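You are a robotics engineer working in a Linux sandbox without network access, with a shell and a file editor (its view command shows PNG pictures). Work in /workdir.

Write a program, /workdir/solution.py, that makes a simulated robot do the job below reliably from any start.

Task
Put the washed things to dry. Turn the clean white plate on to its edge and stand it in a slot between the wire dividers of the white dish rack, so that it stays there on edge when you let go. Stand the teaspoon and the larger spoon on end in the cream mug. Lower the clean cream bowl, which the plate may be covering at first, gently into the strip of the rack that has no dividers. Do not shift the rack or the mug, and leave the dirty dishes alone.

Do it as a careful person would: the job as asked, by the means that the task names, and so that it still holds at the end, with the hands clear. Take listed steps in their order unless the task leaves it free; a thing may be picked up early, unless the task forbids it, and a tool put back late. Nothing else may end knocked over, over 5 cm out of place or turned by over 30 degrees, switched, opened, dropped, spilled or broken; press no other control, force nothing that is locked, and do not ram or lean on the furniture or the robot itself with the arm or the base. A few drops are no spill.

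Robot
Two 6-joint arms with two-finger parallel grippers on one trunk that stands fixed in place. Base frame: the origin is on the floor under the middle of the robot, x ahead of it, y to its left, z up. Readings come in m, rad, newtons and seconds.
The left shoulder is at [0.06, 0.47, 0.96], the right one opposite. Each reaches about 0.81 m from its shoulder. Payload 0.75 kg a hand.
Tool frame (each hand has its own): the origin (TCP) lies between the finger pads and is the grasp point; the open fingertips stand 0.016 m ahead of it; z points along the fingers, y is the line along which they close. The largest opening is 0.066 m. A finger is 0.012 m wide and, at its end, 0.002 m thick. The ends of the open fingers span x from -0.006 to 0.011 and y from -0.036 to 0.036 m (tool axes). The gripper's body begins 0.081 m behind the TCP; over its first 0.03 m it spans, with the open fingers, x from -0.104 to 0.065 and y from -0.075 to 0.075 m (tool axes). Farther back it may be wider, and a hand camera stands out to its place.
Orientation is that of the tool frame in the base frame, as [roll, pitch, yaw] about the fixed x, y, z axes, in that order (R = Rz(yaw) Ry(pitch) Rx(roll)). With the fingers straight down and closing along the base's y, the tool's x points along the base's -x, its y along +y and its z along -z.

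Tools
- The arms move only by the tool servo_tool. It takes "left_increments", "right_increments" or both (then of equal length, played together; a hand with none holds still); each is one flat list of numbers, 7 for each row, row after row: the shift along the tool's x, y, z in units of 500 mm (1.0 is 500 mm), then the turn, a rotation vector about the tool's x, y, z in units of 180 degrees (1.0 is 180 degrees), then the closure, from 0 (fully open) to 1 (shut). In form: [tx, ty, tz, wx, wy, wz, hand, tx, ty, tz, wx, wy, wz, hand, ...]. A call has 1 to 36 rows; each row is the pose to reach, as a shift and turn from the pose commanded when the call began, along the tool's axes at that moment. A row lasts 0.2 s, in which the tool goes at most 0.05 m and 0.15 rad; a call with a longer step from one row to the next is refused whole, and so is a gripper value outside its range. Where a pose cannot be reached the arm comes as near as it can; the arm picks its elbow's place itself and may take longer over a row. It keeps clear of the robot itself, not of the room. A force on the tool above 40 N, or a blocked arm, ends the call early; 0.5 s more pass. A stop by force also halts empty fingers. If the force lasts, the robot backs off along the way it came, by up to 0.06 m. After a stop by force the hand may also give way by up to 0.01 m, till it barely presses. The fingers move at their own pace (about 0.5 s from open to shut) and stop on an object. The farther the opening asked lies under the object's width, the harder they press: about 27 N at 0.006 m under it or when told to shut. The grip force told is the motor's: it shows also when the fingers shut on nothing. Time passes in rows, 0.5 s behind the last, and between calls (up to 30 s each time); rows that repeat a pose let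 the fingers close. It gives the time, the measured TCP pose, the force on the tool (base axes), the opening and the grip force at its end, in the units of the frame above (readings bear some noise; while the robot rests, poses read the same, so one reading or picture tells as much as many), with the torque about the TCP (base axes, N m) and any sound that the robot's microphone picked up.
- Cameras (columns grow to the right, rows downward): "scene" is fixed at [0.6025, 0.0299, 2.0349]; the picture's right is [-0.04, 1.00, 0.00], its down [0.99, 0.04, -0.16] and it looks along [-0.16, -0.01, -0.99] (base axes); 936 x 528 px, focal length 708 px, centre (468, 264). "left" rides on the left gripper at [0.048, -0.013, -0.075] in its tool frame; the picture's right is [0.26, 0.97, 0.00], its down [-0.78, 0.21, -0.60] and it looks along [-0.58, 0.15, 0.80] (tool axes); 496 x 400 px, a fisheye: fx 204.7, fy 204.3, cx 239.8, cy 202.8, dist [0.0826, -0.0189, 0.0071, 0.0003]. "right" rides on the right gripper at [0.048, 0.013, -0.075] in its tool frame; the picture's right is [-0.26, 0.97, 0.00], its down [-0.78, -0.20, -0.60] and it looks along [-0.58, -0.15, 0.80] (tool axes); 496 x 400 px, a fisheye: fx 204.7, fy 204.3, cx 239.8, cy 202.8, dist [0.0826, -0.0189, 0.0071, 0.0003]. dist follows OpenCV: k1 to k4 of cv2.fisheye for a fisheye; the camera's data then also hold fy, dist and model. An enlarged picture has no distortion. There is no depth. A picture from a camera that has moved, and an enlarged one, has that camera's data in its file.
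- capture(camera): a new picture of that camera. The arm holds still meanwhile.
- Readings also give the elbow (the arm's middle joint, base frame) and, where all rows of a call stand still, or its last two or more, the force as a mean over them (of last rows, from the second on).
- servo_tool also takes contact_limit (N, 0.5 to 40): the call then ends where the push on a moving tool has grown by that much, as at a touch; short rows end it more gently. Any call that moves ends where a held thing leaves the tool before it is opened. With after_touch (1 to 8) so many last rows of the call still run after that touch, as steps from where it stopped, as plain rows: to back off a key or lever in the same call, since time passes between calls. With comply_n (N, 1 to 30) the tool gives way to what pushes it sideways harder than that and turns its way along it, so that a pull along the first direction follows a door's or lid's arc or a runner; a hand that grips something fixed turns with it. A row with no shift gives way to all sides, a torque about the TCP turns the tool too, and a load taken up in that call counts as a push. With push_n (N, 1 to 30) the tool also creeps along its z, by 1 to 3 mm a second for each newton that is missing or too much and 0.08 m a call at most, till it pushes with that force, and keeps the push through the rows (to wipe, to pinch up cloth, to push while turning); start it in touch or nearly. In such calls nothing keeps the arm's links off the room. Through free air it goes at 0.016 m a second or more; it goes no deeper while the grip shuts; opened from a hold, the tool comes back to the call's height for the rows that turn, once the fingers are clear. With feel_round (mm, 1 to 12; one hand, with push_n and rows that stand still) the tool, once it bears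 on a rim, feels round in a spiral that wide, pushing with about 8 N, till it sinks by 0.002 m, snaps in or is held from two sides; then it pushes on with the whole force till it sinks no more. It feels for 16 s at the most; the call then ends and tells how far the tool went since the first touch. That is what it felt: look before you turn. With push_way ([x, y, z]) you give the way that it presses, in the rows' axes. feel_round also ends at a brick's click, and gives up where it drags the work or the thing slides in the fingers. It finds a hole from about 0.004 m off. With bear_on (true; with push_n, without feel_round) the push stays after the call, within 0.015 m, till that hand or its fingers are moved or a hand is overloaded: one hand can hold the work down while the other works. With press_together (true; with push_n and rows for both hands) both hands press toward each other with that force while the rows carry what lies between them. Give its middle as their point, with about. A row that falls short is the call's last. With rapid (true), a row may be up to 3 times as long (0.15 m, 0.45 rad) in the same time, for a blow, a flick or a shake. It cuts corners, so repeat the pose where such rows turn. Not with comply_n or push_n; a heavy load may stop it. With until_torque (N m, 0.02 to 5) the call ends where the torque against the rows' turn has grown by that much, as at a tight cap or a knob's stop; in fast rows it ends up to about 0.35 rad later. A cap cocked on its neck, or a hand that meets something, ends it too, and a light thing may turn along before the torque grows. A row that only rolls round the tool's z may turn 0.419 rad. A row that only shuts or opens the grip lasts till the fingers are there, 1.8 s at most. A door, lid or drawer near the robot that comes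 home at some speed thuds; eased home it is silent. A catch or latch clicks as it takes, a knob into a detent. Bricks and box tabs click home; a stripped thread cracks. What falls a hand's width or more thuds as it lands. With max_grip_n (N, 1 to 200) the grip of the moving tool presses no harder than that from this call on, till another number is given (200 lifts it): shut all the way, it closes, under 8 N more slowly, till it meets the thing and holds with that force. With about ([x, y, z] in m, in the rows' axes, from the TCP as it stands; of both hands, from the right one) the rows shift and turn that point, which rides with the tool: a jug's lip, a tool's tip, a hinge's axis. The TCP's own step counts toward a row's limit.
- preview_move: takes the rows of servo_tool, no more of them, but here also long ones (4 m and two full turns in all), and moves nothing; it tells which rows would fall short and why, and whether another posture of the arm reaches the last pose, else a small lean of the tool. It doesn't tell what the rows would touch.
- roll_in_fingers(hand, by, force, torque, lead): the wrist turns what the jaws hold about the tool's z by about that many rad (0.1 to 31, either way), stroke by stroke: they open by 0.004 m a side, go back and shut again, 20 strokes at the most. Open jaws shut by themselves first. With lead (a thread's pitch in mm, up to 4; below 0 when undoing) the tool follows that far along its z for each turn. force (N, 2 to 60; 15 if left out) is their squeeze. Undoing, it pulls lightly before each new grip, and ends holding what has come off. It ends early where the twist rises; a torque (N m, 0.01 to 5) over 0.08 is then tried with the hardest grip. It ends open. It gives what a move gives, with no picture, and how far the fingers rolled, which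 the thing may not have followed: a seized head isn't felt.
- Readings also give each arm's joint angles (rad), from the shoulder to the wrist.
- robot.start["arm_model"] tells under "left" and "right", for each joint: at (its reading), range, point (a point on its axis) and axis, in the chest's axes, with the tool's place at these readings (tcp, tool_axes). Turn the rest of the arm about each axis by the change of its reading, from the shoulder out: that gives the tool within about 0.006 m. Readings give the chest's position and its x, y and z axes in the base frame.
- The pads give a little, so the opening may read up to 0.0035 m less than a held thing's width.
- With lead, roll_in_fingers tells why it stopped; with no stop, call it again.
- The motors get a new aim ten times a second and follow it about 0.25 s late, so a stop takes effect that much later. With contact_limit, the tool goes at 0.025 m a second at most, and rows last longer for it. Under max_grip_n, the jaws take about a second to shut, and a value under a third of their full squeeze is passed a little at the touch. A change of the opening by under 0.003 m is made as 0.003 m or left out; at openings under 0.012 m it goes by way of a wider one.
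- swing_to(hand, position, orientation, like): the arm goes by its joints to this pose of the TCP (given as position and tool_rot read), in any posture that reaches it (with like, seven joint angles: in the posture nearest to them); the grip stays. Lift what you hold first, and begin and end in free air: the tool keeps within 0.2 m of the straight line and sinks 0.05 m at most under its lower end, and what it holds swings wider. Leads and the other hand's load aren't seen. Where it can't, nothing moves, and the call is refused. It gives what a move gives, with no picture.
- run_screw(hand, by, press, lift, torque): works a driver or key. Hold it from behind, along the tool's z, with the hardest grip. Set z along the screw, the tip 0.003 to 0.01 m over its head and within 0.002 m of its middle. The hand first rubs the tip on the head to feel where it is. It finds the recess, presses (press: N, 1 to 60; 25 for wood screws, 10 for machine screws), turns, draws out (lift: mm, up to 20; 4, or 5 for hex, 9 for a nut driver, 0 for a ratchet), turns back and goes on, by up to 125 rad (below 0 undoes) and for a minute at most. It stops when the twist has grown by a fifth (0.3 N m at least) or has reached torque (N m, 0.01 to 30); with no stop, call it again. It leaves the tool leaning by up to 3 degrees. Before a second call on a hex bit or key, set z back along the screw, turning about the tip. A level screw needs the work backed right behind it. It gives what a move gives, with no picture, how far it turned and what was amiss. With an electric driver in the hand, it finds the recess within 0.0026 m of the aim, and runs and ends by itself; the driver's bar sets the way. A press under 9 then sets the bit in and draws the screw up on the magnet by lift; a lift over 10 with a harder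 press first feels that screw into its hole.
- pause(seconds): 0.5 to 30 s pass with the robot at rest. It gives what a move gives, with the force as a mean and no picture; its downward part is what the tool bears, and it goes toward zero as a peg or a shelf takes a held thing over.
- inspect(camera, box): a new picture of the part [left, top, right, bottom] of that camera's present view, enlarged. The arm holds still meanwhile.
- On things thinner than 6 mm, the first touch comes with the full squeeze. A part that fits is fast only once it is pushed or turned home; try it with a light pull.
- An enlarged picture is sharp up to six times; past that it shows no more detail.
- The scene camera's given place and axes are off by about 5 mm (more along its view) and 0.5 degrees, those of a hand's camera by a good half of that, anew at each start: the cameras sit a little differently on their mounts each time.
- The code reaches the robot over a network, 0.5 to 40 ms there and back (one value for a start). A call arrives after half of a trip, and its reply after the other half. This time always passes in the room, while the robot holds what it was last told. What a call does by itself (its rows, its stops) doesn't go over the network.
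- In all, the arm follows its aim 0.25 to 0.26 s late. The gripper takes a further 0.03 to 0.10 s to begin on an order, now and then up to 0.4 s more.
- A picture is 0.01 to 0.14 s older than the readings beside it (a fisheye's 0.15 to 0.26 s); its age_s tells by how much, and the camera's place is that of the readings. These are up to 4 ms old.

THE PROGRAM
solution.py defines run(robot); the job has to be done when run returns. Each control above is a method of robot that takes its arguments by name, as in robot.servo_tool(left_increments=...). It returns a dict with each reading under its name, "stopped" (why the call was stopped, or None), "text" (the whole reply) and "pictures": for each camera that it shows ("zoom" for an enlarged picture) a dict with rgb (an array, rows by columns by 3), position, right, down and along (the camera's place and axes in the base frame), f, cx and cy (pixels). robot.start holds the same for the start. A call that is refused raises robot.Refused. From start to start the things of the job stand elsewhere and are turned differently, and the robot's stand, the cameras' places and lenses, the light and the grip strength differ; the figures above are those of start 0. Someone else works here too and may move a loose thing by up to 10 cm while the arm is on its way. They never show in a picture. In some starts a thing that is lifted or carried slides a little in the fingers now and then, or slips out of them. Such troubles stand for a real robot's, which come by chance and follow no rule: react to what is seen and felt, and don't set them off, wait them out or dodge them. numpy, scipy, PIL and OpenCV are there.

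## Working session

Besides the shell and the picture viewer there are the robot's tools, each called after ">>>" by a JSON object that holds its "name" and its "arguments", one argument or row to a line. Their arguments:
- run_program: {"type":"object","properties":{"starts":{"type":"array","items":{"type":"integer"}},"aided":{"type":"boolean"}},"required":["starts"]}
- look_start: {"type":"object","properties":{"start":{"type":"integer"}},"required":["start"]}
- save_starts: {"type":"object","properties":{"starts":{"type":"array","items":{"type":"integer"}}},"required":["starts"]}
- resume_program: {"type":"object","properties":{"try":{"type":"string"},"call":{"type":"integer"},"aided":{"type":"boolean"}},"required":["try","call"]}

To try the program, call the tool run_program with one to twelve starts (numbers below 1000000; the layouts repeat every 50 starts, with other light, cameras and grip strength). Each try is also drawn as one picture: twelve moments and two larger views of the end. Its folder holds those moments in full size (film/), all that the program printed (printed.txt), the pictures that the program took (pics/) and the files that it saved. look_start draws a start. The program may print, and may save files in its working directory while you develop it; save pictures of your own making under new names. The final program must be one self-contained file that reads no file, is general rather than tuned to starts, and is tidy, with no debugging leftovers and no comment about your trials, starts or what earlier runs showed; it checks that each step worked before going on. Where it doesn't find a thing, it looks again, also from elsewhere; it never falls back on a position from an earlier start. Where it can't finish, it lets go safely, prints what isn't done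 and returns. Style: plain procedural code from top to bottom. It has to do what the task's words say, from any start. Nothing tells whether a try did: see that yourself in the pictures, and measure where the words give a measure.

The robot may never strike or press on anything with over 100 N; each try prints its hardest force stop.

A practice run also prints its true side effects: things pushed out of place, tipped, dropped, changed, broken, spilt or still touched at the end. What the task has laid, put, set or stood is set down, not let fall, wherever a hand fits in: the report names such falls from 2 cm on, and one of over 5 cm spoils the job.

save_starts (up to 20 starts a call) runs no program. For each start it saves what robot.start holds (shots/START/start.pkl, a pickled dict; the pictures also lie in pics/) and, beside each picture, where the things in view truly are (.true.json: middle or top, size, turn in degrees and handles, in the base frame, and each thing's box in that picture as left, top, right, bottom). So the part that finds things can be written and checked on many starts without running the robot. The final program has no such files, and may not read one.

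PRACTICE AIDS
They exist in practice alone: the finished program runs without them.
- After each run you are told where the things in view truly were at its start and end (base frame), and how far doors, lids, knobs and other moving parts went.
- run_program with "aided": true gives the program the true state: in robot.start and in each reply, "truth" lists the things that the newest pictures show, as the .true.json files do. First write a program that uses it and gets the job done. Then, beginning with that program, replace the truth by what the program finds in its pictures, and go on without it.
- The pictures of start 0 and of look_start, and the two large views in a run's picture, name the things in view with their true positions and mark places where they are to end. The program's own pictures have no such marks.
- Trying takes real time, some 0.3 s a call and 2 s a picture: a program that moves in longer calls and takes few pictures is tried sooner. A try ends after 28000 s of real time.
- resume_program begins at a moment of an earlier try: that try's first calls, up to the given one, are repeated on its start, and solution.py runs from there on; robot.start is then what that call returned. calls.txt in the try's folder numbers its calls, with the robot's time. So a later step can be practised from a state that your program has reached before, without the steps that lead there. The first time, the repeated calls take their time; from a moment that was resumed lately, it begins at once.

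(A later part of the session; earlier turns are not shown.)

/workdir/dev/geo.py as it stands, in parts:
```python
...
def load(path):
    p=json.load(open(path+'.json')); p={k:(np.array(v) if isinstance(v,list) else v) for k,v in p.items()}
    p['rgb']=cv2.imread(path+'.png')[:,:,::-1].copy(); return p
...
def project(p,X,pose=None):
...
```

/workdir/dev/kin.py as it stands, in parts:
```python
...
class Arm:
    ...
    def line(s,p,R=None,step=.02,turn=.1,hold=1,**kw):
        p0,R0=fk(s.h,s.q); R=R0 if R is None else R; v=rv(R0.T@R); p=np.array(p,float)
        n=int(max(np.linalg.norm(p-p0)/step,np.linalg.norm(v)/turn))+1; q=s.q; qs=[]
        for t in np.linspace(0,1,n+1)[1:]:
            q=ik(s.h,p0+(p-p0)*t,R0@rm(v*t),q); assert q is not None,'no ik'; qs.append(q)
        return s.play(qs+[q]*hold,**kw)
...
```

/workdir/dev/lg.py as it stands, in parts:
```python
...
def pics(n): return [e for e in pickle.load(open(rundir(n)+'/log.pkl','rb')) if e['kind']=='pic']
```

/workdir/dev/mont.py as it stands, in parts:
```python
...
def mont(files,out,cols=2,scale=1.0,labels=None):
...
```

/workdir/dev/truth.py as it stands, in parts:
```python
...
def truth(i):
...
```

```bash
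cd /workdir/dev; cat rackfit.py cal.py truth.py lg.py mont.py showlog.py; cat ../solution.py; grep -i -m3 "command" ../runs/010_start0/out.txt; ls ../runs/010_start0; ls ../shots/0 ../shots/0/pics; cat ../shots/0/pics/*scene.true.json | head -c 5000
```

```text
import sys; sys.path.insert(0,'/workdir/dev')
from reg import *; from lg import *; from truth import truth
from kin import Rz
from scipy.ndimage import map_coordinates, gaussian_filter1d
names='At Bt zt Am Bm zm Ab Bb zb zr zl a1 a2 a3 zd Ar0 Ar1 b0 b1 b2 pitch d0 d1'.split()
x0=np.array([.157,.207,1.022,.154,.204,.972,.151,.201,.917,.922,.918,-.087,-.002,.102,.99,.148,.155,-.175,-.145,-.095,.03,-.002,.102])
def segs(x):
    P=dict(zip(names,x)); S=[]
    def add(p,q,n,w):
        p=np.array(p);q=np.array(q)
        for k in range(n): S.append((p+(q-p)*k/n,p+(q-p)*(k+1)/n,w))
    for A,B,z,w in((P['At'],P['Bt'],P['zt'],.006),(P['Am'],P['Bm'],P['zm'],.004),(P['Ab'],P['Bb'],P['zb'],.005)):
        for s in(-1,1):
            add([s*A,-.175,z],[s*A,.175,z],6,w); add([-.125,s*B,z],[.125,s*B,z],4,w)
    bs=[P['b0'],P['b1']]+[P['b2']+P['pitch']*k for k in range(10)]
    for b in bs:
        add([-.135,b,P['zr']],[.135,b,P['zr']],4,.004)
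        for s in(-1,1): add([s*P['Ar0'],b,.935],[s*P['Ar1'],b,1.015],2,.004)
    for a in('a1','a2','a3'): add([P[a],-.19,P['zl']],[P[a],.19,P['zl']],6,.004)
    for b in bs[2:]:
        add([.02,b,P['zd']],[.08,b,P['zd']],1,.004)
        for a in('d0','d1'): add([P[a],b,.925],[P[a],b,.97],1,.004)
    return np.array([s[0] for s in S]),np.array([s[1] for s in S]),np.array([s[2] for s in S])
def measure(p,pose,A,B,w,reach):
    t=np.linspace(0,1,24)[None,:,None]; uv=project(p,A[:,None]+(B-A)[:,None]*t,pose)
    d=uv[:,-1]-uv[:,0]; L=np.linalg.norm(d,axis=1); n=np.c_[-d[:,1],d[:,0]]/(L[:,None]+1e-9)
    wp=w*p['f']/np.linalg.norm((A+B)/2-pose[0],axis=1)
    o=np.arange(-reach-8,reach+8.1,.5); S=uv[:,:,None]+n[:,None,None]*o[None,None,:,None]
    g=p['rgb'][:,:,2].astype(np.float32); I=map_coordinates(g,[S[...,1],S[...,0]],order=1,cval=np.nan)
    prof=np.median(I,1); off=np.zeros(len(A)); sc=off.copy()
    for i in range(len(A)):
        if not np.isfinite(prof[i]).all() or L[i]<8: continue
        s=max(wp[i]/2.5,.7)*2; r=-gaussian_filter1d(prof[i],s,order=2)*s*s; r=r[16:-16]; k=np.argmax(r)
        if 0<k<len(r)-1: off[i]=o[16+k]+.25*(r[k-1]-r[k+1])/(r[k-1]-2*r[k]+r[k+1]); sc[i]=r[k]
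    mid=project(p,(A+B)/2,pose)
    return mid+n*off[:,None],n,sc
if __name__=='__main__':
    views=[]
    for s in range(40):
        T=truth(s)['strip']; yaw=np.radians(T['yaw']+90); R=Rz(yaw); c=np.array(T['top'])+R@[.083,0,0]; c[2]=0
        p=load(f'/workdir/shots/{s}/pics/000_scene'); pose=(R.T@(p['position']-c),R.T@camR(p))
        A,B,w=segs(x0); g=p['rgb'][:,:,2].astype(np.float32); r=cv2.GaussianBlur(g,(0,0),.9)-cv2.GaussianBlur(g,(0,0),2.5)
        uv=project(p,(A[:,None]+(B-A)[:,None]*np.linspace(0,1,8)[None,:,None]).reshape(-1,3),pose)
        best=max(((map_coordinates(r,[uv[:,1]+dy,uv[:,0]+dx],order=1).mean(),dx,dy) for dx in range(-20,21) for dy in range(-20,21)))
        pose=(pose[0],pose[1]@rm(np.array([best[2],-best[1],0])/p['f']))
        views.append([p,pose])
    x=x0.copy()
    for it,reach in enumerate((4,4,3,3,2,2)):
        A,B,w=segs(x); obs=[measure(p,pose,A,B,w,reach) for p,pose in views]
        def res(v,k,mid,ob):
            p,pose=views[k]; uv=project(p,mid,(pose[0]+v[:3],rm(v[3:])@pose[1]))
            return np.r_[((uv-ob[0])*ob[1]).sum(1)*(ob[2]>3),v[:3]/.008*.2,v[3:]/.01*.2]
        def full(z):
            A,B,w=segs(z[:len(x)]); mid=(A+B)/2
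            return np.r_[np.concatenate([res(z[len(x)+6*k:len(x)+6*k+6],k,mid,obs[k]) for k in range(len(views))]),(z[2]-1.022)*1e4,(z[20]-.03)*1e5,(z[19]+.095)*1e4]
        z=least_squares(full,np.r_[x,np.zeros(6*len(views))],loss='cauchy',f_scale=.3,x_scale=.001,max_nfev=8).x
        x=z[:len(x)]
        for k in range(len(views)):
            v=z[len(x)+6*k:][:6]; views[k][1]=(views[k][1][0]+v[:3],rm(v[3:])@views[k][1][1])
        r=full(np.r_[x,np.zeros(6*len(views))]); print(np.median(np.abs(r[r!=0])))
    print({n:round(float(v),4) for n,v in zip(names,x)})
    p,pose=views[4]; A,B,w=segs(x); im=cv2.resize(p['rgb'][:,:,::-1],None,fx=3,fy=3,interpolation=cv2.INTER_CUBIC)
    for a,b in zip(project(p,A,pose),project(p,B,pose)): cv2.line(im,tuple((a*3+1).astype(int)),tuple((b*3+1).astype(int)),(0,0,255),1)
    cv2.imwrite('/workdir/view/a.png',im[510:1260,1140:2400])
import sys; sys.path.insert(0,'/workdir/dev')
import rackfit as rf
from reg import *
from kin import Rz
from scipy.ndimage import map_coordinates
X=np.array([.1571,.2072,1.0221,.1553,.2052,.9729,.1518,.2017,.9218,.9214,.9184,-.088,-.0032,.0992,.9905,.1506,.1566,-.1748,-.1448,-.0948,.03,-.003,.0995])
def cal_scene(p0,refs,strip):
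    yaw=np.radians(strip['yaw']+90); R=Rz(yaw); c=np.array(strip['top'])+R@[.083,0,0]; c[2]=0
    A,B,w=rf.segs(X); A=A@R.T+c; B=B@R.T+c; p=p0; pose=(p['position'],camR(p)); prior=pose
    g=p['rgb'][:,:,2].astype(np.float32); r=cv2.GaussianBlur(g,(0,0),.9)-cv2.GaussianBlur(g,(0,0),2.5)
    uv=project(p,(A[:,None]+(B-A)[:,None]*np.linspace(0,1,8)[None,:,None]).reshape(-1,3),pose)
    best=max(((map_coordinates(r,[uv[:,1]+dy,uv[:,0]+dx],order=1).mean(),dx,dy) for dx in range(-20,21) for dy in range(-20,21)))
    pose=(pose[0],pose[1]@rm(np.array([best[2],-best[1],0])/p['f']))
    for pl,reach in(([p0],3),([p0],2),([p0]+refs,3),([p0]+refs,2)):
        obs=[rf.measure(p,pose,A,B,w,reach) for p in pl]
        def res(v):
            ps=(prior[0]+v[:3],rm(v[3:])@prior[1])
            return np.r_[np.concatenate([((project(p,(A+B)/2,ps)-o[0])*o[1]).sum(1)[o[2]>3] for p,o in zip(pl,obs)]),v[:3]/.008*.2,v[3:]/.01*.2]
        v=least_squares(res,np.r_[pose[0]-prior[0],rv(pose[1]@prior[1].T)],loss='cauchy',f_scale=.3,x_scale=.001).x
        pose=(prior[0]+v[:3],rm(v[3:])@prior[1])
    return pose,v
import json, numpy as np
def truth(i):
    T={}
    for c in ['scene','left','right']:
        for t in json.load(open(f'/workdir/shots/{i}/pics/000_{c}.true.json'))['things']:
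            n=t['name']
            if n=='dish rack':
                n={0.27:'slots',0.38:'strip',0.42:'rack'}[t['size'][0]]
            T[n]=t
    return T
import pickle,glob,numpy as np
def rundir(n): return glob.glob('/workdir/runs/%03d_*'%n)[0]
def pics(n): return [e for e in pickle.load(open(rundir(n)+'/log.pkl','rb')) if e['kind']=='pic']
import sys, numpy as np, cv2
def mont(files,out,cols=2,scale=1.0,labels=None):
    ims=[]
    for i,f in enumerate(files):
        im=cv2.imread(f) if isinstance(f,str) else f.copy()
        if scale!=1: im=cv2.resize(im,None,fx=scale,fy=scale,interpolation=cv2.INTER_AREA if scale<1 else cv2.INTER_CUBIC)
        if labels is not None: cv2.putText(im,str(labels[i]),(5,20),0,0.6,(0,0,255),2)
        ims.append(im)
    h=max(i.shape[0] for i in ims); w=max(i.shape[1] for i in ims)
    rows=(len(ims)+cols-1)//cols
    M=np.zeros((rows*h,cols*w,3),np.uint8)
    for k,im in enumerate(ims):
        r,c=divmod(k,cols); M[r*h:r*h+im.shape[0],c*w:c*w+im.shape[1]]=im
    cv2.imwrite(out,M)
import sys; sys.path.insert(0,'/workdir/dev')
from lg import *; from mont import mont
n=int(sys.argv[1]); cam=sys.argv[2]; sc=float(sys.argv[3]); cols=int(sys.argv[4]); tags=sys.argv[5:]
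a=[e for e in pics(n) if e['cam']==cam and e['tag']!='ref' and (not tags or e['tag'] in tags)]
mont([e['pic']['rgb'][:,:,::-1].copy() for e in a],'/workdir/view/a.png',cols,sc,[e['tag'] for e in a])
import sys; sys.path.insert(0,'/workdir/dev')
from exp import *
sys.stdout=open('out.txt','w',buffering=1)
def run(robot):
    E=Exp(robot,0); R=E.R
    def rel(n,tag):
        t=E.tell(n,tag,box=[60,150,400,450]); p,Q=E.true(R); print('   mug',things(E.log[-1]).get('mug',{}).get('centre'))
        if t: print('   in tool',(Q.T@(t['centre']-p)).round(4))
    try:
        R.shot('scene',[190,185,340,320],'spoons'); E.log[-1]['pose']=E.sp
        E.go(R,[.40,-.43,.945],ori(80,35,175),fix=0,hold=3); E.look(R,'side'); R.shot(box=[100,40,380,320],tag='sidez'); E.log[-1]['pose']=E.log[-2].get('pose')
        E.go(R,[.42,-.40,1.05],ori(0,90,0),fix=0)
        mug=np.array([.603,-.372,.907])
        for n,ln,back,tilt,lean in(('teaspoon',.14,.025,10,15),('spoon',.189,.025,30,0)):
            t=E.T[n]; d=dirn(D(t['yaw']),0); g=np.r_[t['centre'][:2],.9]-d*(ln/2-back)
            z=d*np.sin(D(tilt))+np.array([0,0,-1])*np.cos(D(tilt)); Q=frame(z,np.cross(z,d))
            tip=np.array([.003,0,.016]); p=g+[0,0,.004]-Q@tip
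            print([q.round(2) for q in ik_all('right',p,Q)])
            E.go(R,p+[0,0,.06],Q,grip=.6,fix=0); E.look(R,n+'a'); E.go(R,p+[0,0,.02],Q,True); E.look(R,n+'b'); E.go(R,p,Q,True,step=.008); E.look(R,n+'c'); R.rep('at'); print('goal',p)
            rel(n,'open'); R.joints(R.q,grip=1,hold=3); R.rep('shut'); rel(n,'shut')
            E.go(R,p+[0,0,.05],Q,True,fix=0); E.look(R,n+'d'); rel(n,'up')
            E.go(R,p+[-.03,-.05,.2],Q,True,fix=0)
            S=frame(d,np.cross(z,d)); tipS=Q.T@(g+d*(ln-back)+[0,0,.008]-p)
            az=15; W=frame(dirn(D(az),D(90+lean)),Rz(D(az))@[0,-1,0]); Q2=W@S.T@Q
            if (Q2[:,2]@dirn(D(az),0))<0: W=W@Rz(np.pi); Q2=W@S.T@Q
            end=mug+[0,0,.003]+(Rz(D(az))@[-.0,0,0] if lean else Rz(D(az))@[-.012,0,0])
            p2=end-Q2@tipS; print([q.round(2) for q in ik_all('right',p2,Q2)])
            E.go(R,p2+[-.05,0,.14],Q2,fix=0); E.go(R,p2-W[:,2]*.11,Q2,True); E.look(R,n+'e'); rel(n,'over')
            E.go(R,p2-W[:,2]*.05,Q2,True,step=.01);rel(n,'half'); E.go(R,p2,Q2,True,step=.01); E.look(R,n+'f'); rel(n,'in'); R.rep('in')
            R.joints(R.q,grip=.65,hold=3); rel(n,'open')
            E.go(R,p2-Q2[:,2]*.06+[0,0,.02],Q2,True,fix=0); rel(n,'away'); R.shot(tag=n+'g')
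            E.go(R,[.42,-.42,1.15],Q2,True,fix=0); E.go(R,[.42,-.42,1.12],ori(0,90,0),fix=0)
    finally: E.save()
STOPPED stopped in row 3 (right hand): the force on the tool passed its limit at 40 N (the readings are from after the stop); the commanded pose is now the measured one
STOPPED stopped in row 3 (right hand): the force on the tool passed its limit at 40 N (the readings are from after the stop); the commanded pose is now the measured one
calls.txt
film
film.png
log.pkl
out.txt
pics
printed.txt
solution.py
../shots/0:
pics
start.pkl

../shots/0/pics:
000_left.json
000_left.png
000_left.true.json
000_right.json
000_right.png
000_right.true.json
000_scene.json
000_scene.png
000_scene.true.json
{"time_s": 0.0, "things": [{"name": "side plate", "centre": [0.56, 0.38, 0.972], "size": [0.2, 0.197, 0.02], "yaw": -90.0, "tilt": 0, "foot_top_z": [0.962, 0.982], "box": [640, 300, 776, 437]}, {"name": "dish rack", "top": [0.548, 0.04, 0.924], "size": [0.27, 0.096], "yaw": -90.0}, {"name": "teaspoon", "centre": [0.427, -0.264, 0.907], "size": [0.14, 0.029, 0.014], "yaw": -172.0, "tilt": 0, "foot_top_z": [0.9, 0.914], "handles": [[0.446, -0.261, 0.907]], "box": [281, 223, 298, 309]}, {"name": "drying mug", "top": [0.603, -0.372, 0.907], "size": [0.051, 0.051], "yaw": -88.0}, {"name": "spoon", "centre": [0.409, -0.345, 0.909], "size": [0.189, 0.039, 0.018], "yaw": -180.0, "tilt": 0, "foot_top_z": [0.9, 0.918], "handles": [[0.435, -0.345, 0.908]], "box": [233, 195, 257, 311]}, {"name": "cereal bowl", "centre": [0.56, 0.38, 0.934], "size": [0.15, 0.148, 0.068], "yaw": -90.0, "tilt": 0, "foot_top_z": [0.9, 0.968]}, {"name": "dish rack", "top": [0.417, 0.0, 0.924], "size": [0.38, 0.134], "yaw": -90.0}, {"name": "spray bottle", "centre": [0.5, 0.655, 1.035], "size": [0.111, 0.058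, 0.27], "yaw": -10.0, "tilt": 0, "foot_top_z": [0.9, 1.17], "box": [846, 301, 936, 374]}, {"name": "mug", "centre": [0.604, -0.39, 0.947], "size": [0.116, 0.078, 0.095], "yaw": -88.0, "tilt": 0, "foot_top_z": [0.9, 0.995], "handles": [[0.605, -0.443, 0.955]], "box": [149, 345, 238, 400]}, {"name": "dishwasher program dial", "centre": [0.363, -0.413, 0.782], "handles": [[0.36, -0.413, 0.782]], "moves": "turns", "axis": [1.0, 0.0, 0.0], "pivot": [0.374, -0.413, 0.782], "now": 0.0, "shut_open": [0.0, 240.0]}, {"name": "kitchen scale tare button", "centre": [0.399, 0.765, 0.919], "handles": [[0.399, 0.765, 0.921]], "moves": "slides", "axis": [0.0, 0.0, -1.0], "now": -0.0, "shut_open": [0.0, 0.002], "box": [930, 272, 936, 283]}, {"name": "dish cloth", "centre": [0.49, -0.747, 0.904], "corners": [[0.626, -0.867, 0.905], [0.609, -0.611, 0.903], [0.353, -0.63, 0.903], [0.367, -0.881, 0.904]], "top_z": 0.916, "own_corners": [[0.353, -0.63, 0.903], [0.367, -0.881, 0.904], [0.626, -0.867, 0.905], [0.609, -0.611, 0.903]], "lies_open": 1.0, "box": [0, 211, 74, 372]}]}
```

View /workdir/start0/pics/000_scene.png

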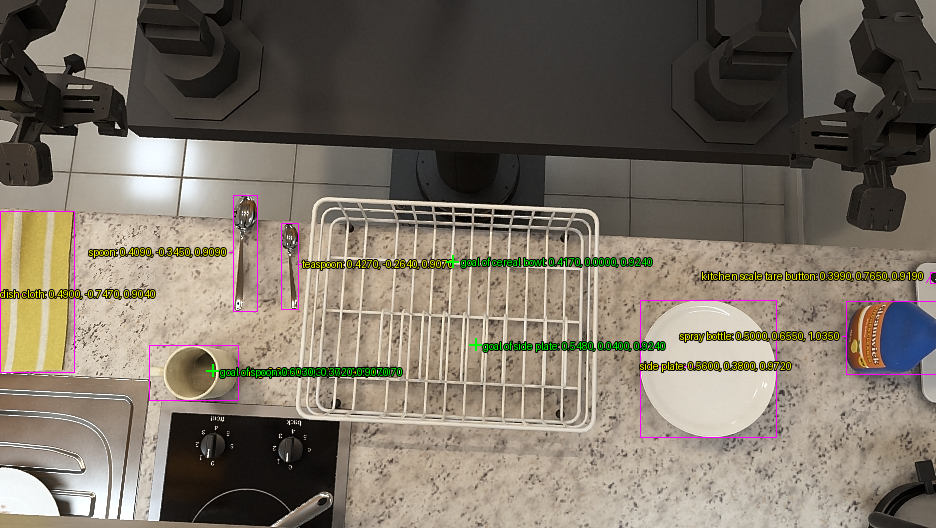

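```bash
cd /workdir/dev; python3 -c "
from lg import *
for e in pics(10): print(e['cam'],e['tag'],e['pic']['rgb'].shape,'pose' in e and e['pose'] is not None, round(e['pic']['f']))
print()
for e in pics(6): print(e['cam'],e['tag'],e['pic']['rgb'].shape,'pose' in e and e['pose'] is not None, round(e['pic']['f']))
" | awk '{printf "%s | ", $0}'; python3 - <<'E'
import sys; sys.path.insert(0,'/workdir/dev')
from lg import *; from mont import mont
import cv2
P={e['tag']:e for e in pics(10)}
mont([P[t]['pic']['rgb'][:,:,::-1].copy() for t in('spoons','sidez','side','teaspoona')],'/workdir/view/a.png',2,1)
E
```

```text
scene spoons (528, 936, 3) True 2770 | right side (400, 496, 3) True 205 | right sidez (496, 496, 3) True 254 | right teaspoona (400, 496, 3) True 205 | right teaspoonb (400, 496, 3) True 205 | right teaspoonc (400, 496, 3) True 205 | scene open (528, 936, 3) False 1246 | scene shut (528, 936, 3) False 1246 | right teaspoond (400, 496, 3) True 205 | scene up (528, 936, 3) False 1246 | right teaspoone (400, 496, 3) False 205 | scene over (528, 936, 3) False 1246 | scene half (528, 936, 3) False 1246 | right teaspoonf (400, 496, 3) False 205 | scene in (528, 936, 3) False 1246 | scene open (528, 936, 3) False 1246 | scene away (528, 936, 3) False 1246 | right teaspoong (400, 496, 3) False 205 | right spoona (400, 496, 3) True 205 | right spoonb (400, 496, 3) True 205 | right spoonc (400, 496, 3) True 205 | scene open (528, 936, 3) False 1246 | scene shut (528, 936, 3) False 1246 | right spoond (400, 496, 3) True 205 | scene up (528, 936, 3) False 1246 |  | scene ref (528, 936, 3) False 1016 | scene ref (528, 936, 3) False 1016 | scene ref (528, 936, 3) False 1140 | scene ref (528, 936, 3) False 2125 | scene ref (528, 936, 3) False 2125 | scene ref (528, 936, 3)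 False 2125 | scene ref (528, 936, 3) False 2125 | scene ref (528, 936, 3) False 2125 | scene ref (528, 936, 3) False 2125 | left l0 (400, 496, 3) False 205 | left l1 (400, 496, 3) False 205 | left l2 (400, 496, 3) False 205 | left l3 (400, 496, 3) False 205 | left l4 (400, 496, 3) False 205 | left l5 (400, 496, 3) False 205 | left l6 (400, 496, 3) False 205 | left l7 (400, 496, 3) False 205 | left l8 (400, 496, 3) False 205 | left l8z (496, 496, 3) False 291 | scene hand (528, 936, 3) False 1100 | left l9 (400, 496, 3) False 205 | left l10 (400, 496, 3) False 205 | left l11 (400, 496, 3) False 205 | left l12 (400, 496, 3) False 205 | left l12z (496, 496, 3) False 291 | left l13 (400, 496, 3) False 205 | right r0 (400, 496, 3) False 205 | right r1 (400, 496, 3) False 205 | right r2 (400, 496, 3) False 205 | right r3 (400, 496, 3) False 205 | right r3z (496, 496, 3) False 291 | right r4 (400, 496, 3) False 205 | right r4z (496, 496, 3) False 291 | right r5 (400, 496, 3) False 205 | right r6 (400, 496, 3) False 205 | right r7 (400, 496, 3) False 205 | right r8 (400, 496, 3) False 205 | right r9 (400, 496, 3) False 205 | 
```

View /workdir/view/a.png

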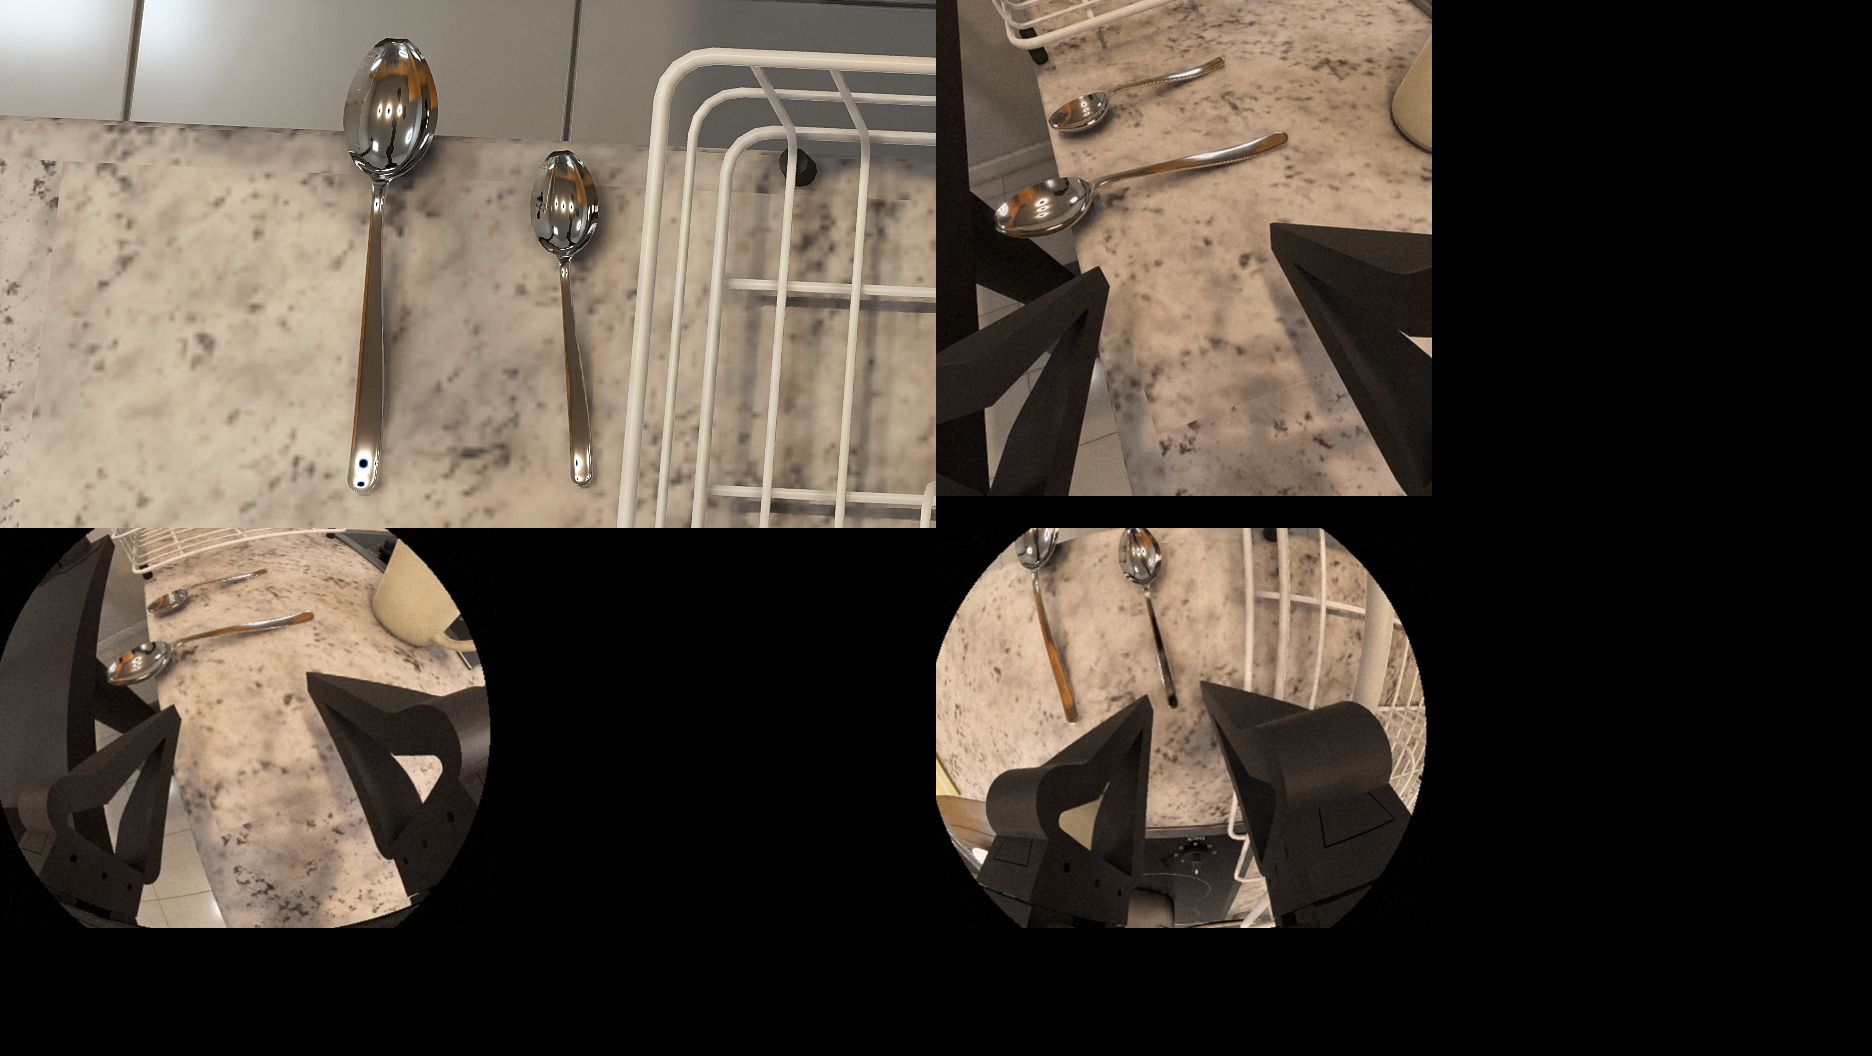

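```bash
cd /workdir/dev; python3 - <<'E'
import sys; sys.path.insert(0,'/workdir/dev')
from lg import *; from mont import mont; from geo import *; from truth import truth
P={}
for e in pics(10): P.setdefault(e['tag'],e)
T=truth(0); out=[]
for n in('spoon','teaspoon'):
    t=T[n]; a=np.radians(t['yaw']); d=np.array([np.cos(a),np.sin(a),0]); e=np.array([-d[1],d[0],0]); c=np.r_[t['centre'][:2],0]
    res=.00015
    s=np.arange(-.11,.11,res)
    for tag,mode in(('spoons','top'),('sidez','side')):
        p=P[tag]['pic']; pose=P[tag]['pose']
        if mode=='top':
            w=np.arange(-.022,.022,res); X=c+s[None,:,None]*d+w[:,None,None]*e+[0,0,.91]
        else:
            w=np.arange(.93,.89,-res); X=c+s[None,:,None]*d+w[:,None,None]*np.array([0,0,1])
        uv=project(p,X,pose).astype(np.float32); im=cv2.remap(p['rgb'][:,:,::-1].copy(),uv[...,0],uv[...,1],cv2.INTER_CUBIC)
        for k in range(-10,11):
            x=int((k*.01+.11)/res); cv2.line(im,(x,0),(x,im.shape[0]),(0,160,0),1); cv2.putText(im,str(k*10),(x+2,12),0,.4,(255,0,0),1)
        for v in (np.arange(-.02,.021,.01) if mode=='top' else np.arange(.9,.931,.01)):
            y=int(np.argmin(abs(w-v))); cv2.line(im,(0,y),(im.shape[1],y),(0,160,0),1); cv2.putText(im,'%.2f'%v,(2,y-2),0,.4,(255,0,0),1)
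        out.append(im)
cv2.imwrite('/workdir/view/a.png',np.vstack(out))
E
```

```text
(no output)
```

View /workdir/view/a.png

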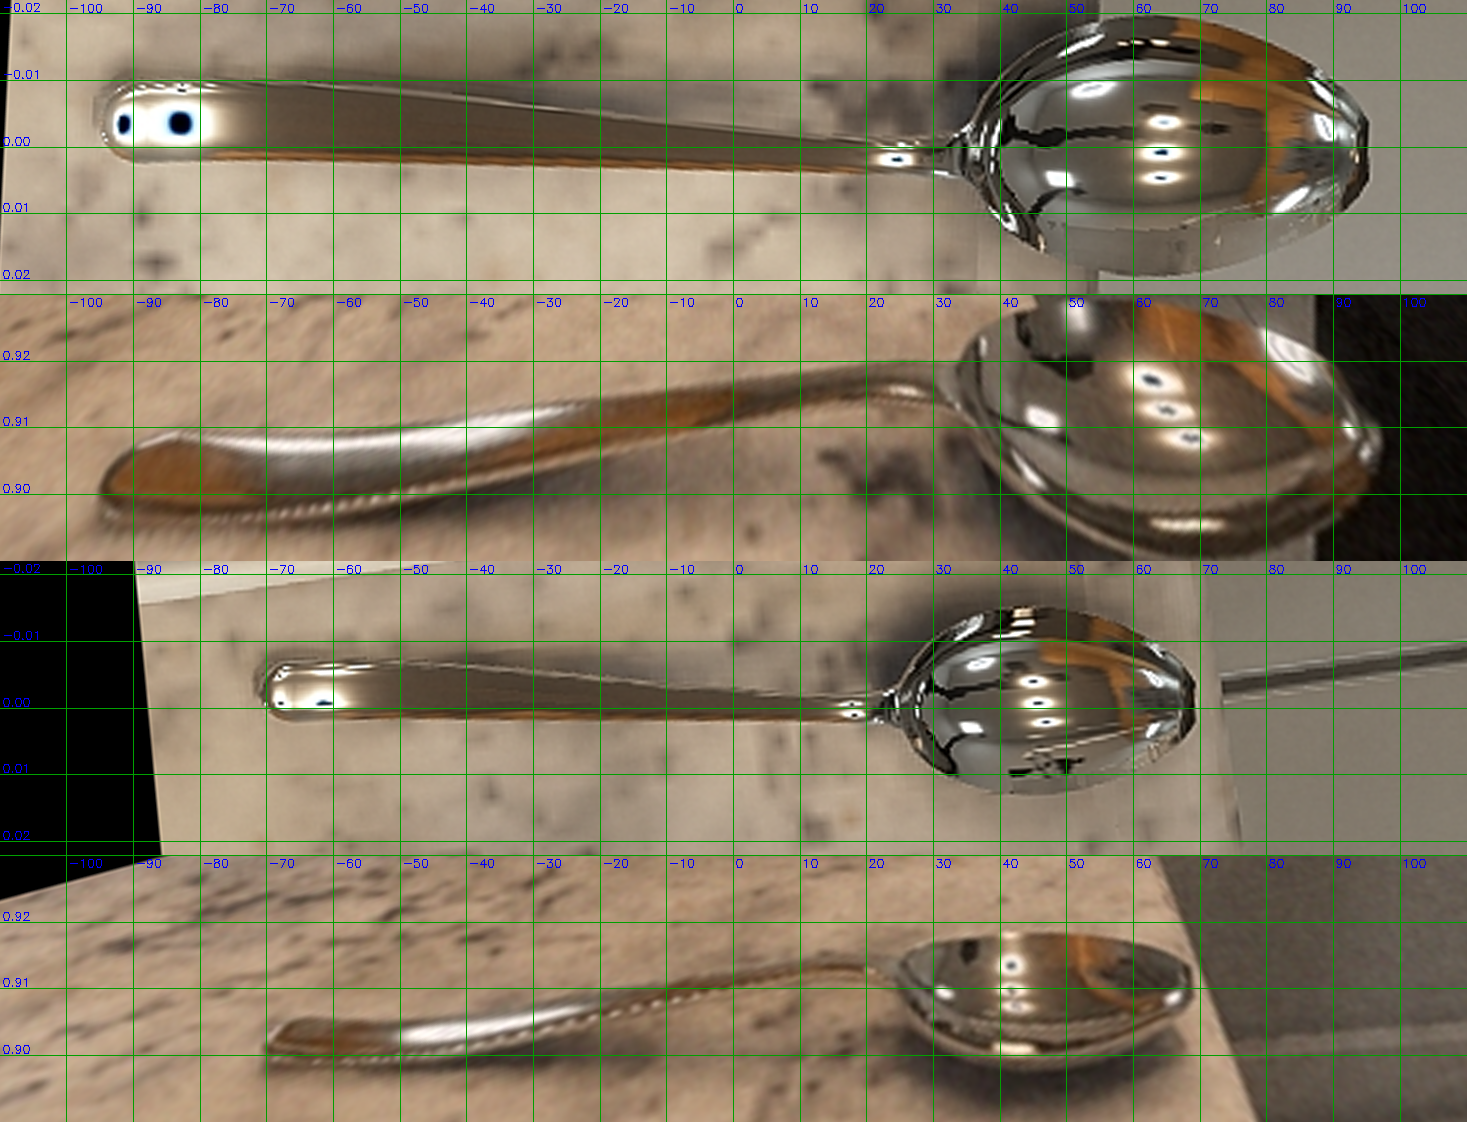

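```bash
cd /workdir
python3 - <<'E'
import sys; sys.path.insert(0,'/workdir/dev')
from mont import mont; from geo import *
for s in range(40):
    p=load(f'/workdir/shots/{s}/pics/000_scene'); print(s,p['position'].round(2),round(p['f']),end=' | ')
S=[1,2,3,4,5,6,11,13,17,21,25,30]
mont([f'/workdir/shots/{s}/pics/000_scene.png' for s in S],'/workdir/view/a.png',3,.66,S)
E
```

```text
0 [0.6  0.03 2.03] 708 | 1 [ 0.5  -0.73  1.64] 531 | 2 [ 0.16 -0.88  2.03] 617 | 3 [0.04 0.1  1.96] 722 | 4 [ 0.92 -0.72  1.32] 700 | 5 [-0.2  -0.91  1.79] 725 | 6 [0.09 0.02 1.98] 725 | 7 [ 0.65 -0.16  1.98] 596 | 8 [ 0.63 -1.18  2.27] 725 | 9 [ 0.33 -0.17  2.02] 500 | 10 [ 0.6  -0.88  2.02] 660 | 11 [0.19 0.03 2.  ] 725 | 12 [-0.3  -1.18  2.07] 725 | 13 [0.08 0.08 1.99] 709 | 14 [0.45 0.12 2.04] 591 | 15 [0.25 0.05 2.02] 725 | 16 [-0.08 -0.69  1.69] 531 | 17 [-0.05 -0.53  1.72] 541 | 18 [-0.23 -0.82  1.97] 725 | 19 [0.39 0.11 2.01] 471 | 20 [ 0.06 -0.02  1.99] 688 | 21 [ 0.18 -0.57  1.81] 490 | 22 [ 0.36 -0.15  2.03] 404 | 23 [ 0.41 -0.05  2.05] 449 | 24 [ 0.36 -0.11  2.05] 440 | 25 [ 0.95 -0.64  1.35] 686 | 26 [0.19 0.04 2.04] 725 | 27 [ 0.73 -0.84  1.35] 567 | 28 [ 0.53 -0.14  2.01] 517 | 29 [ 0.53 -0.1   2.04] 440 | 30 [-0.66 -1.53  2.27] 725 | 31 [ 0.45 -0.01  2.04] 524 | 32 [-0.31 -0.83  1.8 ] 725 | 33 [-0.35 -0.85  1.71] 725 | 34 [ 0.9  -0.76  1.3 ] 669 | 35 [ 0.14 -0.04  2.05] 725 | 36 [-0.66 -0.96  2.  ] 725 | 37 [-0.31  0.58  1.36] 725 | 38 [-0.37  0.59  1.3 ] 725 | 39 [ 0.18 -0.11  1.99] 678 | 
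```

View /workdir/view/a.png

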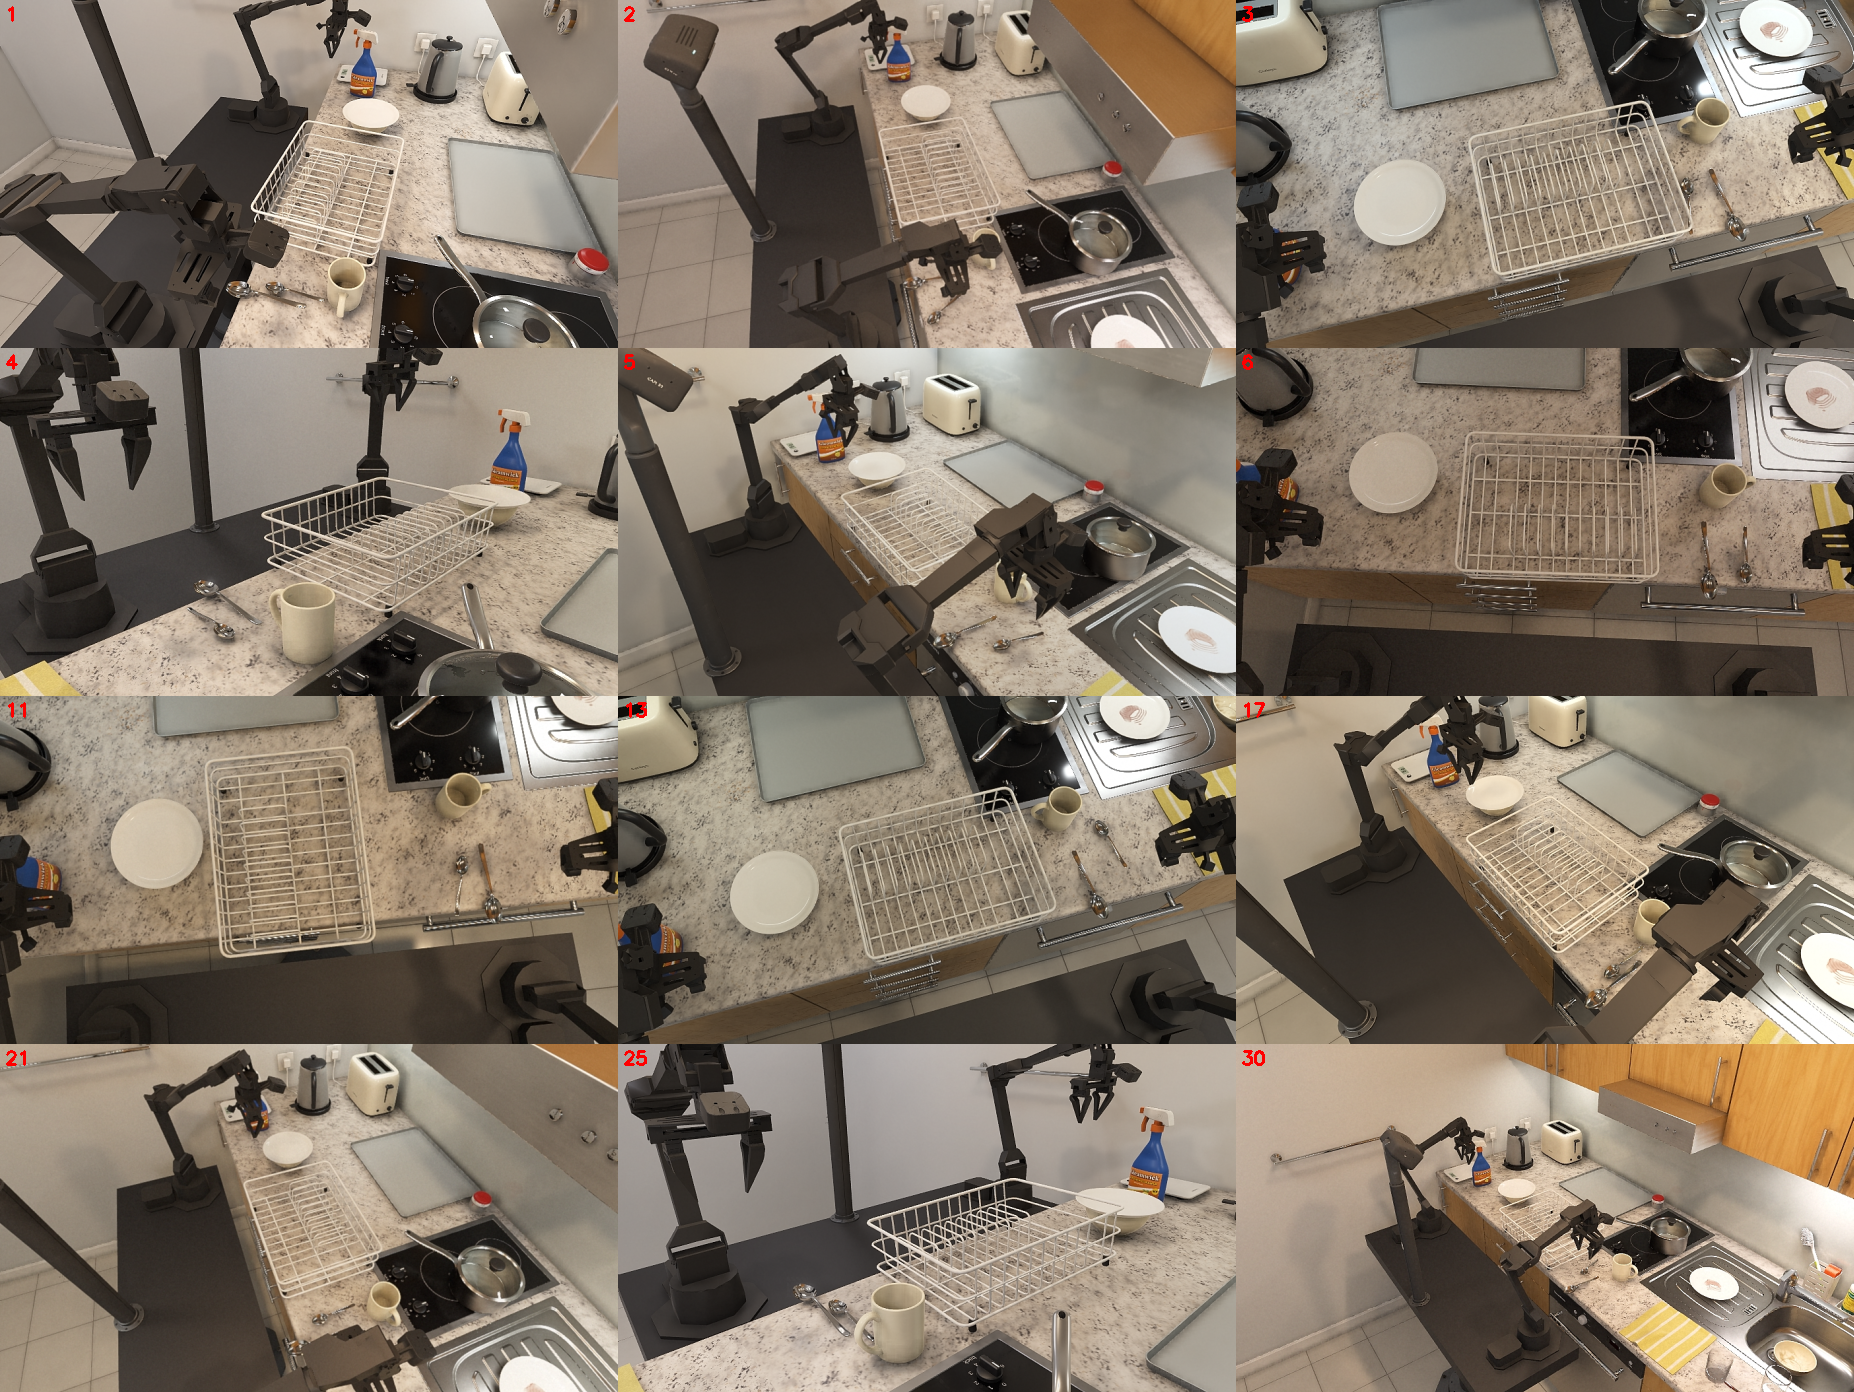

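```bash
cd /workdir; python3 - <<'E'
import sys; sys.path.insert(0,'/workdir/dev')
from mont import mont; from geo import *
S=[1,3,4,11,25,37]
mont([f'/workdir/shots/{s}/pics/000_{c}.png' for s in S for c in('left','right')],'/workdir/view/a.png',4,.9,[s for s in S for c in(0,1)])
from truth import truth
for s in range(40):
    T=truth(s); f=lambda n,k='centre':(np.round(T[n][k][:2],3).tolist(),int(T[n]['yaw'])) if n in T else None
    print(s,'pl',f('side plate')[0],'strip',*f('strip','top'),'tea',*(f('teaspoon') or ()),'sp',*(f('spoon') or ()),'mug',*(f('drying mug','top') or ()))
E
```

```text
0 pl [0.56, 0.38] strip [0.417, 0.0] -90 tea [0.427, -0.264] -172 sp [0.409, -0.345] -180 mug [0.603, -0.372] -88
1 pl [0.46, 0.38] strip [0.485, -0.015] 85 tea [0.37, -0.32] -180 sp [0.309, -0.345] -180 mug
2 pl [0.46, 0.38] strip [0.317, 0.0] -90 tea [0.322, -0.436] -151 sp [0.309, -0.345] -180 mug
3 pl [0.46, 0.33] strip [0.317, -0.05] -90 tea [0.325, -0.309] -15 sp [0.309, -0.395] -180 mug
4 pl [0.46, 0.43] strip [0.317, 0.05] -90 tea [0.339, -0.353] -4 sp [0.309, -0.295] -180 mug [0.509, -0.291] -175
5 pl [0.46, 0.43] strip [0.317, 0.05] -90 tea [0.395, -0.385] 169 sp [0.309, -0.295] -180 mug
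6 pl [0.51, 0.38] strip [0.525, 0.007] 91 tea [0.375, -0.436] 174 sp [0.359, -0.345] -180 mug
7 pl [0.46, 0.43] strip [0.317, 0.05] -90 tea [0.37, -0.27] -180 sp [0.309, -0.295] -180 mug [0.468, -0.39] 170
8 pl [0.51, 0.38] strip [0.367, 0.0] -90 tea [0.42, -0.32] -180 sp [0.359, -0.345] -180 mug
9 pl [0.56, 0.38] strip [0.417, 0.0] -90 tea [0.578, -0.284] -138 sp [0.409, -0.345] -180 mug [0.613, -0.39] -95
10 pl [0.51, 0.38] strip [0.367, 0.0] -90 tea [0.361, -0.405] -179 sp [0.359, -0.345] -180 mug [0.552, -0.355] 131
11 pl [0.46, 0.33] strip [0.416, -0.034] 0 tea [0.309, -0.33] -14 sp [0.309, -0.395] -180 mug
12 pl [0.51, 0.33] strip [0.367, -0.05] -90 tea [0.362, -0.458] -4 sp [0.359, -0.395] -180 mug
13 pl [0.51, 0.33] strip [0.367, -0.05] -90 tea [0.444, -0.492] 10 sp [0.359, -0.395] -180 mug
14 pl [0.46, 0.43] strip [0.325, 0.088] -93 tea [0.37, -0.27] -180 sp [0.309, -0.295] -180 mug [0.501, -0.28] -90
15 pl [0.46, 0.38] strip [0.317, 0.0] -90 tea [0.357, -0.255] 8 sp [0.309, -0.345] -180 mug [0.478, -0.418] -96
16 pl [0.46, 0.33] strip [0.31, -0.064] -89 tea [0.359, -0.5] 102 sp [0.309, -0.395] -180 mug
17 pl [0.46, 0.38] strip [0.316, -0.008] -90 tea [0.37, -0.32] -180 sp [0.309, -0.345] -180 mug
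18 pl [0.46, 0.33] strip [0.305, -0.068] -86 tea [0.37, -0.37] -180 sp [0.309, -0.395] -180 mug
19 pl [0.46, 0.38] strip [0.298, 0.03] -96 tea [0.356, -0.264] 29 sp [0.309, -0.345] -180 mug [0.507, -0.299] -99
20 pl [0.51, 0.38] strip [0.367, 0.0] -90 tea [0.415, -0.449] -85 sp [0.359, -0.345] -180 mug
21 pl [0.46, 0.43] strip [0.317, 0.05] -90 tea [0.374, -0.237] -177 sp [0.309, -0.295] -180 mug [0.504, -0.271] -86
22 pl [0.46, 0.43] strip [0.317, 0.05] -90 tea [0.344, -0.192] 178 sp [0.309, -0.295] -180 mug [0.5, -0.372] 114
23 pl [0.51, 0.43] strip [0.353, 0.066] -89 tea [0.382, -0.388] -37 sp [0.359, -0.295] -180 mug [0.524, -0.318] -73
24 pl [0.46, 0.38] strip [0.317, 0.0] -90 tea [0.344, -0.46] -148 sp [0.309, -0.345] -180 mug [0.513, -0.364] -176
25 pl [0.46, 0.38] strip [0.481, -0.001] 84 tea [0.37, -0.32] -180 sp [0.309, -0.345] -180 mug [0.48, -0.3] -90
26 pl [0.46, 0.38] strip [0.317, 0.0] -90 tea [0.408, -0.446] -139 sp [0.309, -0.345] -180 mug [0.502, -0.32] 88
27 pl [0.46, 0.38] strip [0.46, -0.006] 96 tea [0.35, -0.417] 13 sp [0.309, -0.345] -180 mug
28 pl [0.51, 0.38] strip [0.367, 0.0] -90 tea [0.355, -0.403] 176 sp [0.359, -0.345] -180 mug [0.53, -0.3] -90
29 pl [0.56, 0.38] strip [0.417, 0.0] -90 tea [0.47, -0.32] -180 sp [0.409, -0.345] -180 mug [0.609, -0.418] -161
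30 pl [0.51, 0.33] strip [0.367, -0.05] -90 tea [0.463, -0.325] -162 sp [0.359, -0.395] -180 mug [0.533, -0.448] -74
31 pl [0.46, 0.43] strip [0.317, 0.05] -90 tea [0.37, -0.27] -180 sp [0.309, -0.295] -180 mug [0.513, -0.288] -108
32 pl [0.46, 0.33] strip [0.317, -0.05] -90 tea [0.345, -0.452] 2 sp [0.309, -0.395] -180 mug
33 pl [0.46, 0.33] strip [0.317, -0.05] -90 tea [0.352, -0.321] 175 sp [0.309, -0.395] -180 mug [0.5, -0.328] -112
34 pl [0.46, 0.38] strip [0.317, 0.0] -90 tea [0.319, -0.427] -152 sp [0.309, -0.345] -180 mug [0.485, -0.371] 115
35 pl [0.46, 0.33] strip [0.484, -0.004] 94 tea [0.343, -0.482] -40 sp [0.309, -0.395] -180 mug [0.48, -0.35] -90
36 pl [0.46, 0.33] strip [0.317, -0.05] -90 tea [0.356, -0.329] -15 sp [0.309, -0.395] -180 mug
37 pl [0.46, 0.38] strip [0.302, 0.036] -90 tea [0.334, -0.276] -10 sp [0.309, -0.345] -180 mug [0.503, -0.365] -126
38 pl [0.46, 0.43] strip [0.317, 0.05] -90 tea [0.337, -0.395] 25 sp [0.309, -0.295] -180 mug [0.504, -0.238] -73
39 pl [0.51, 0.38] strip [0.367, 0.0] -90 tea [0.473, -0.283] -176 sp [0.359, -0.345] -180 mug
```

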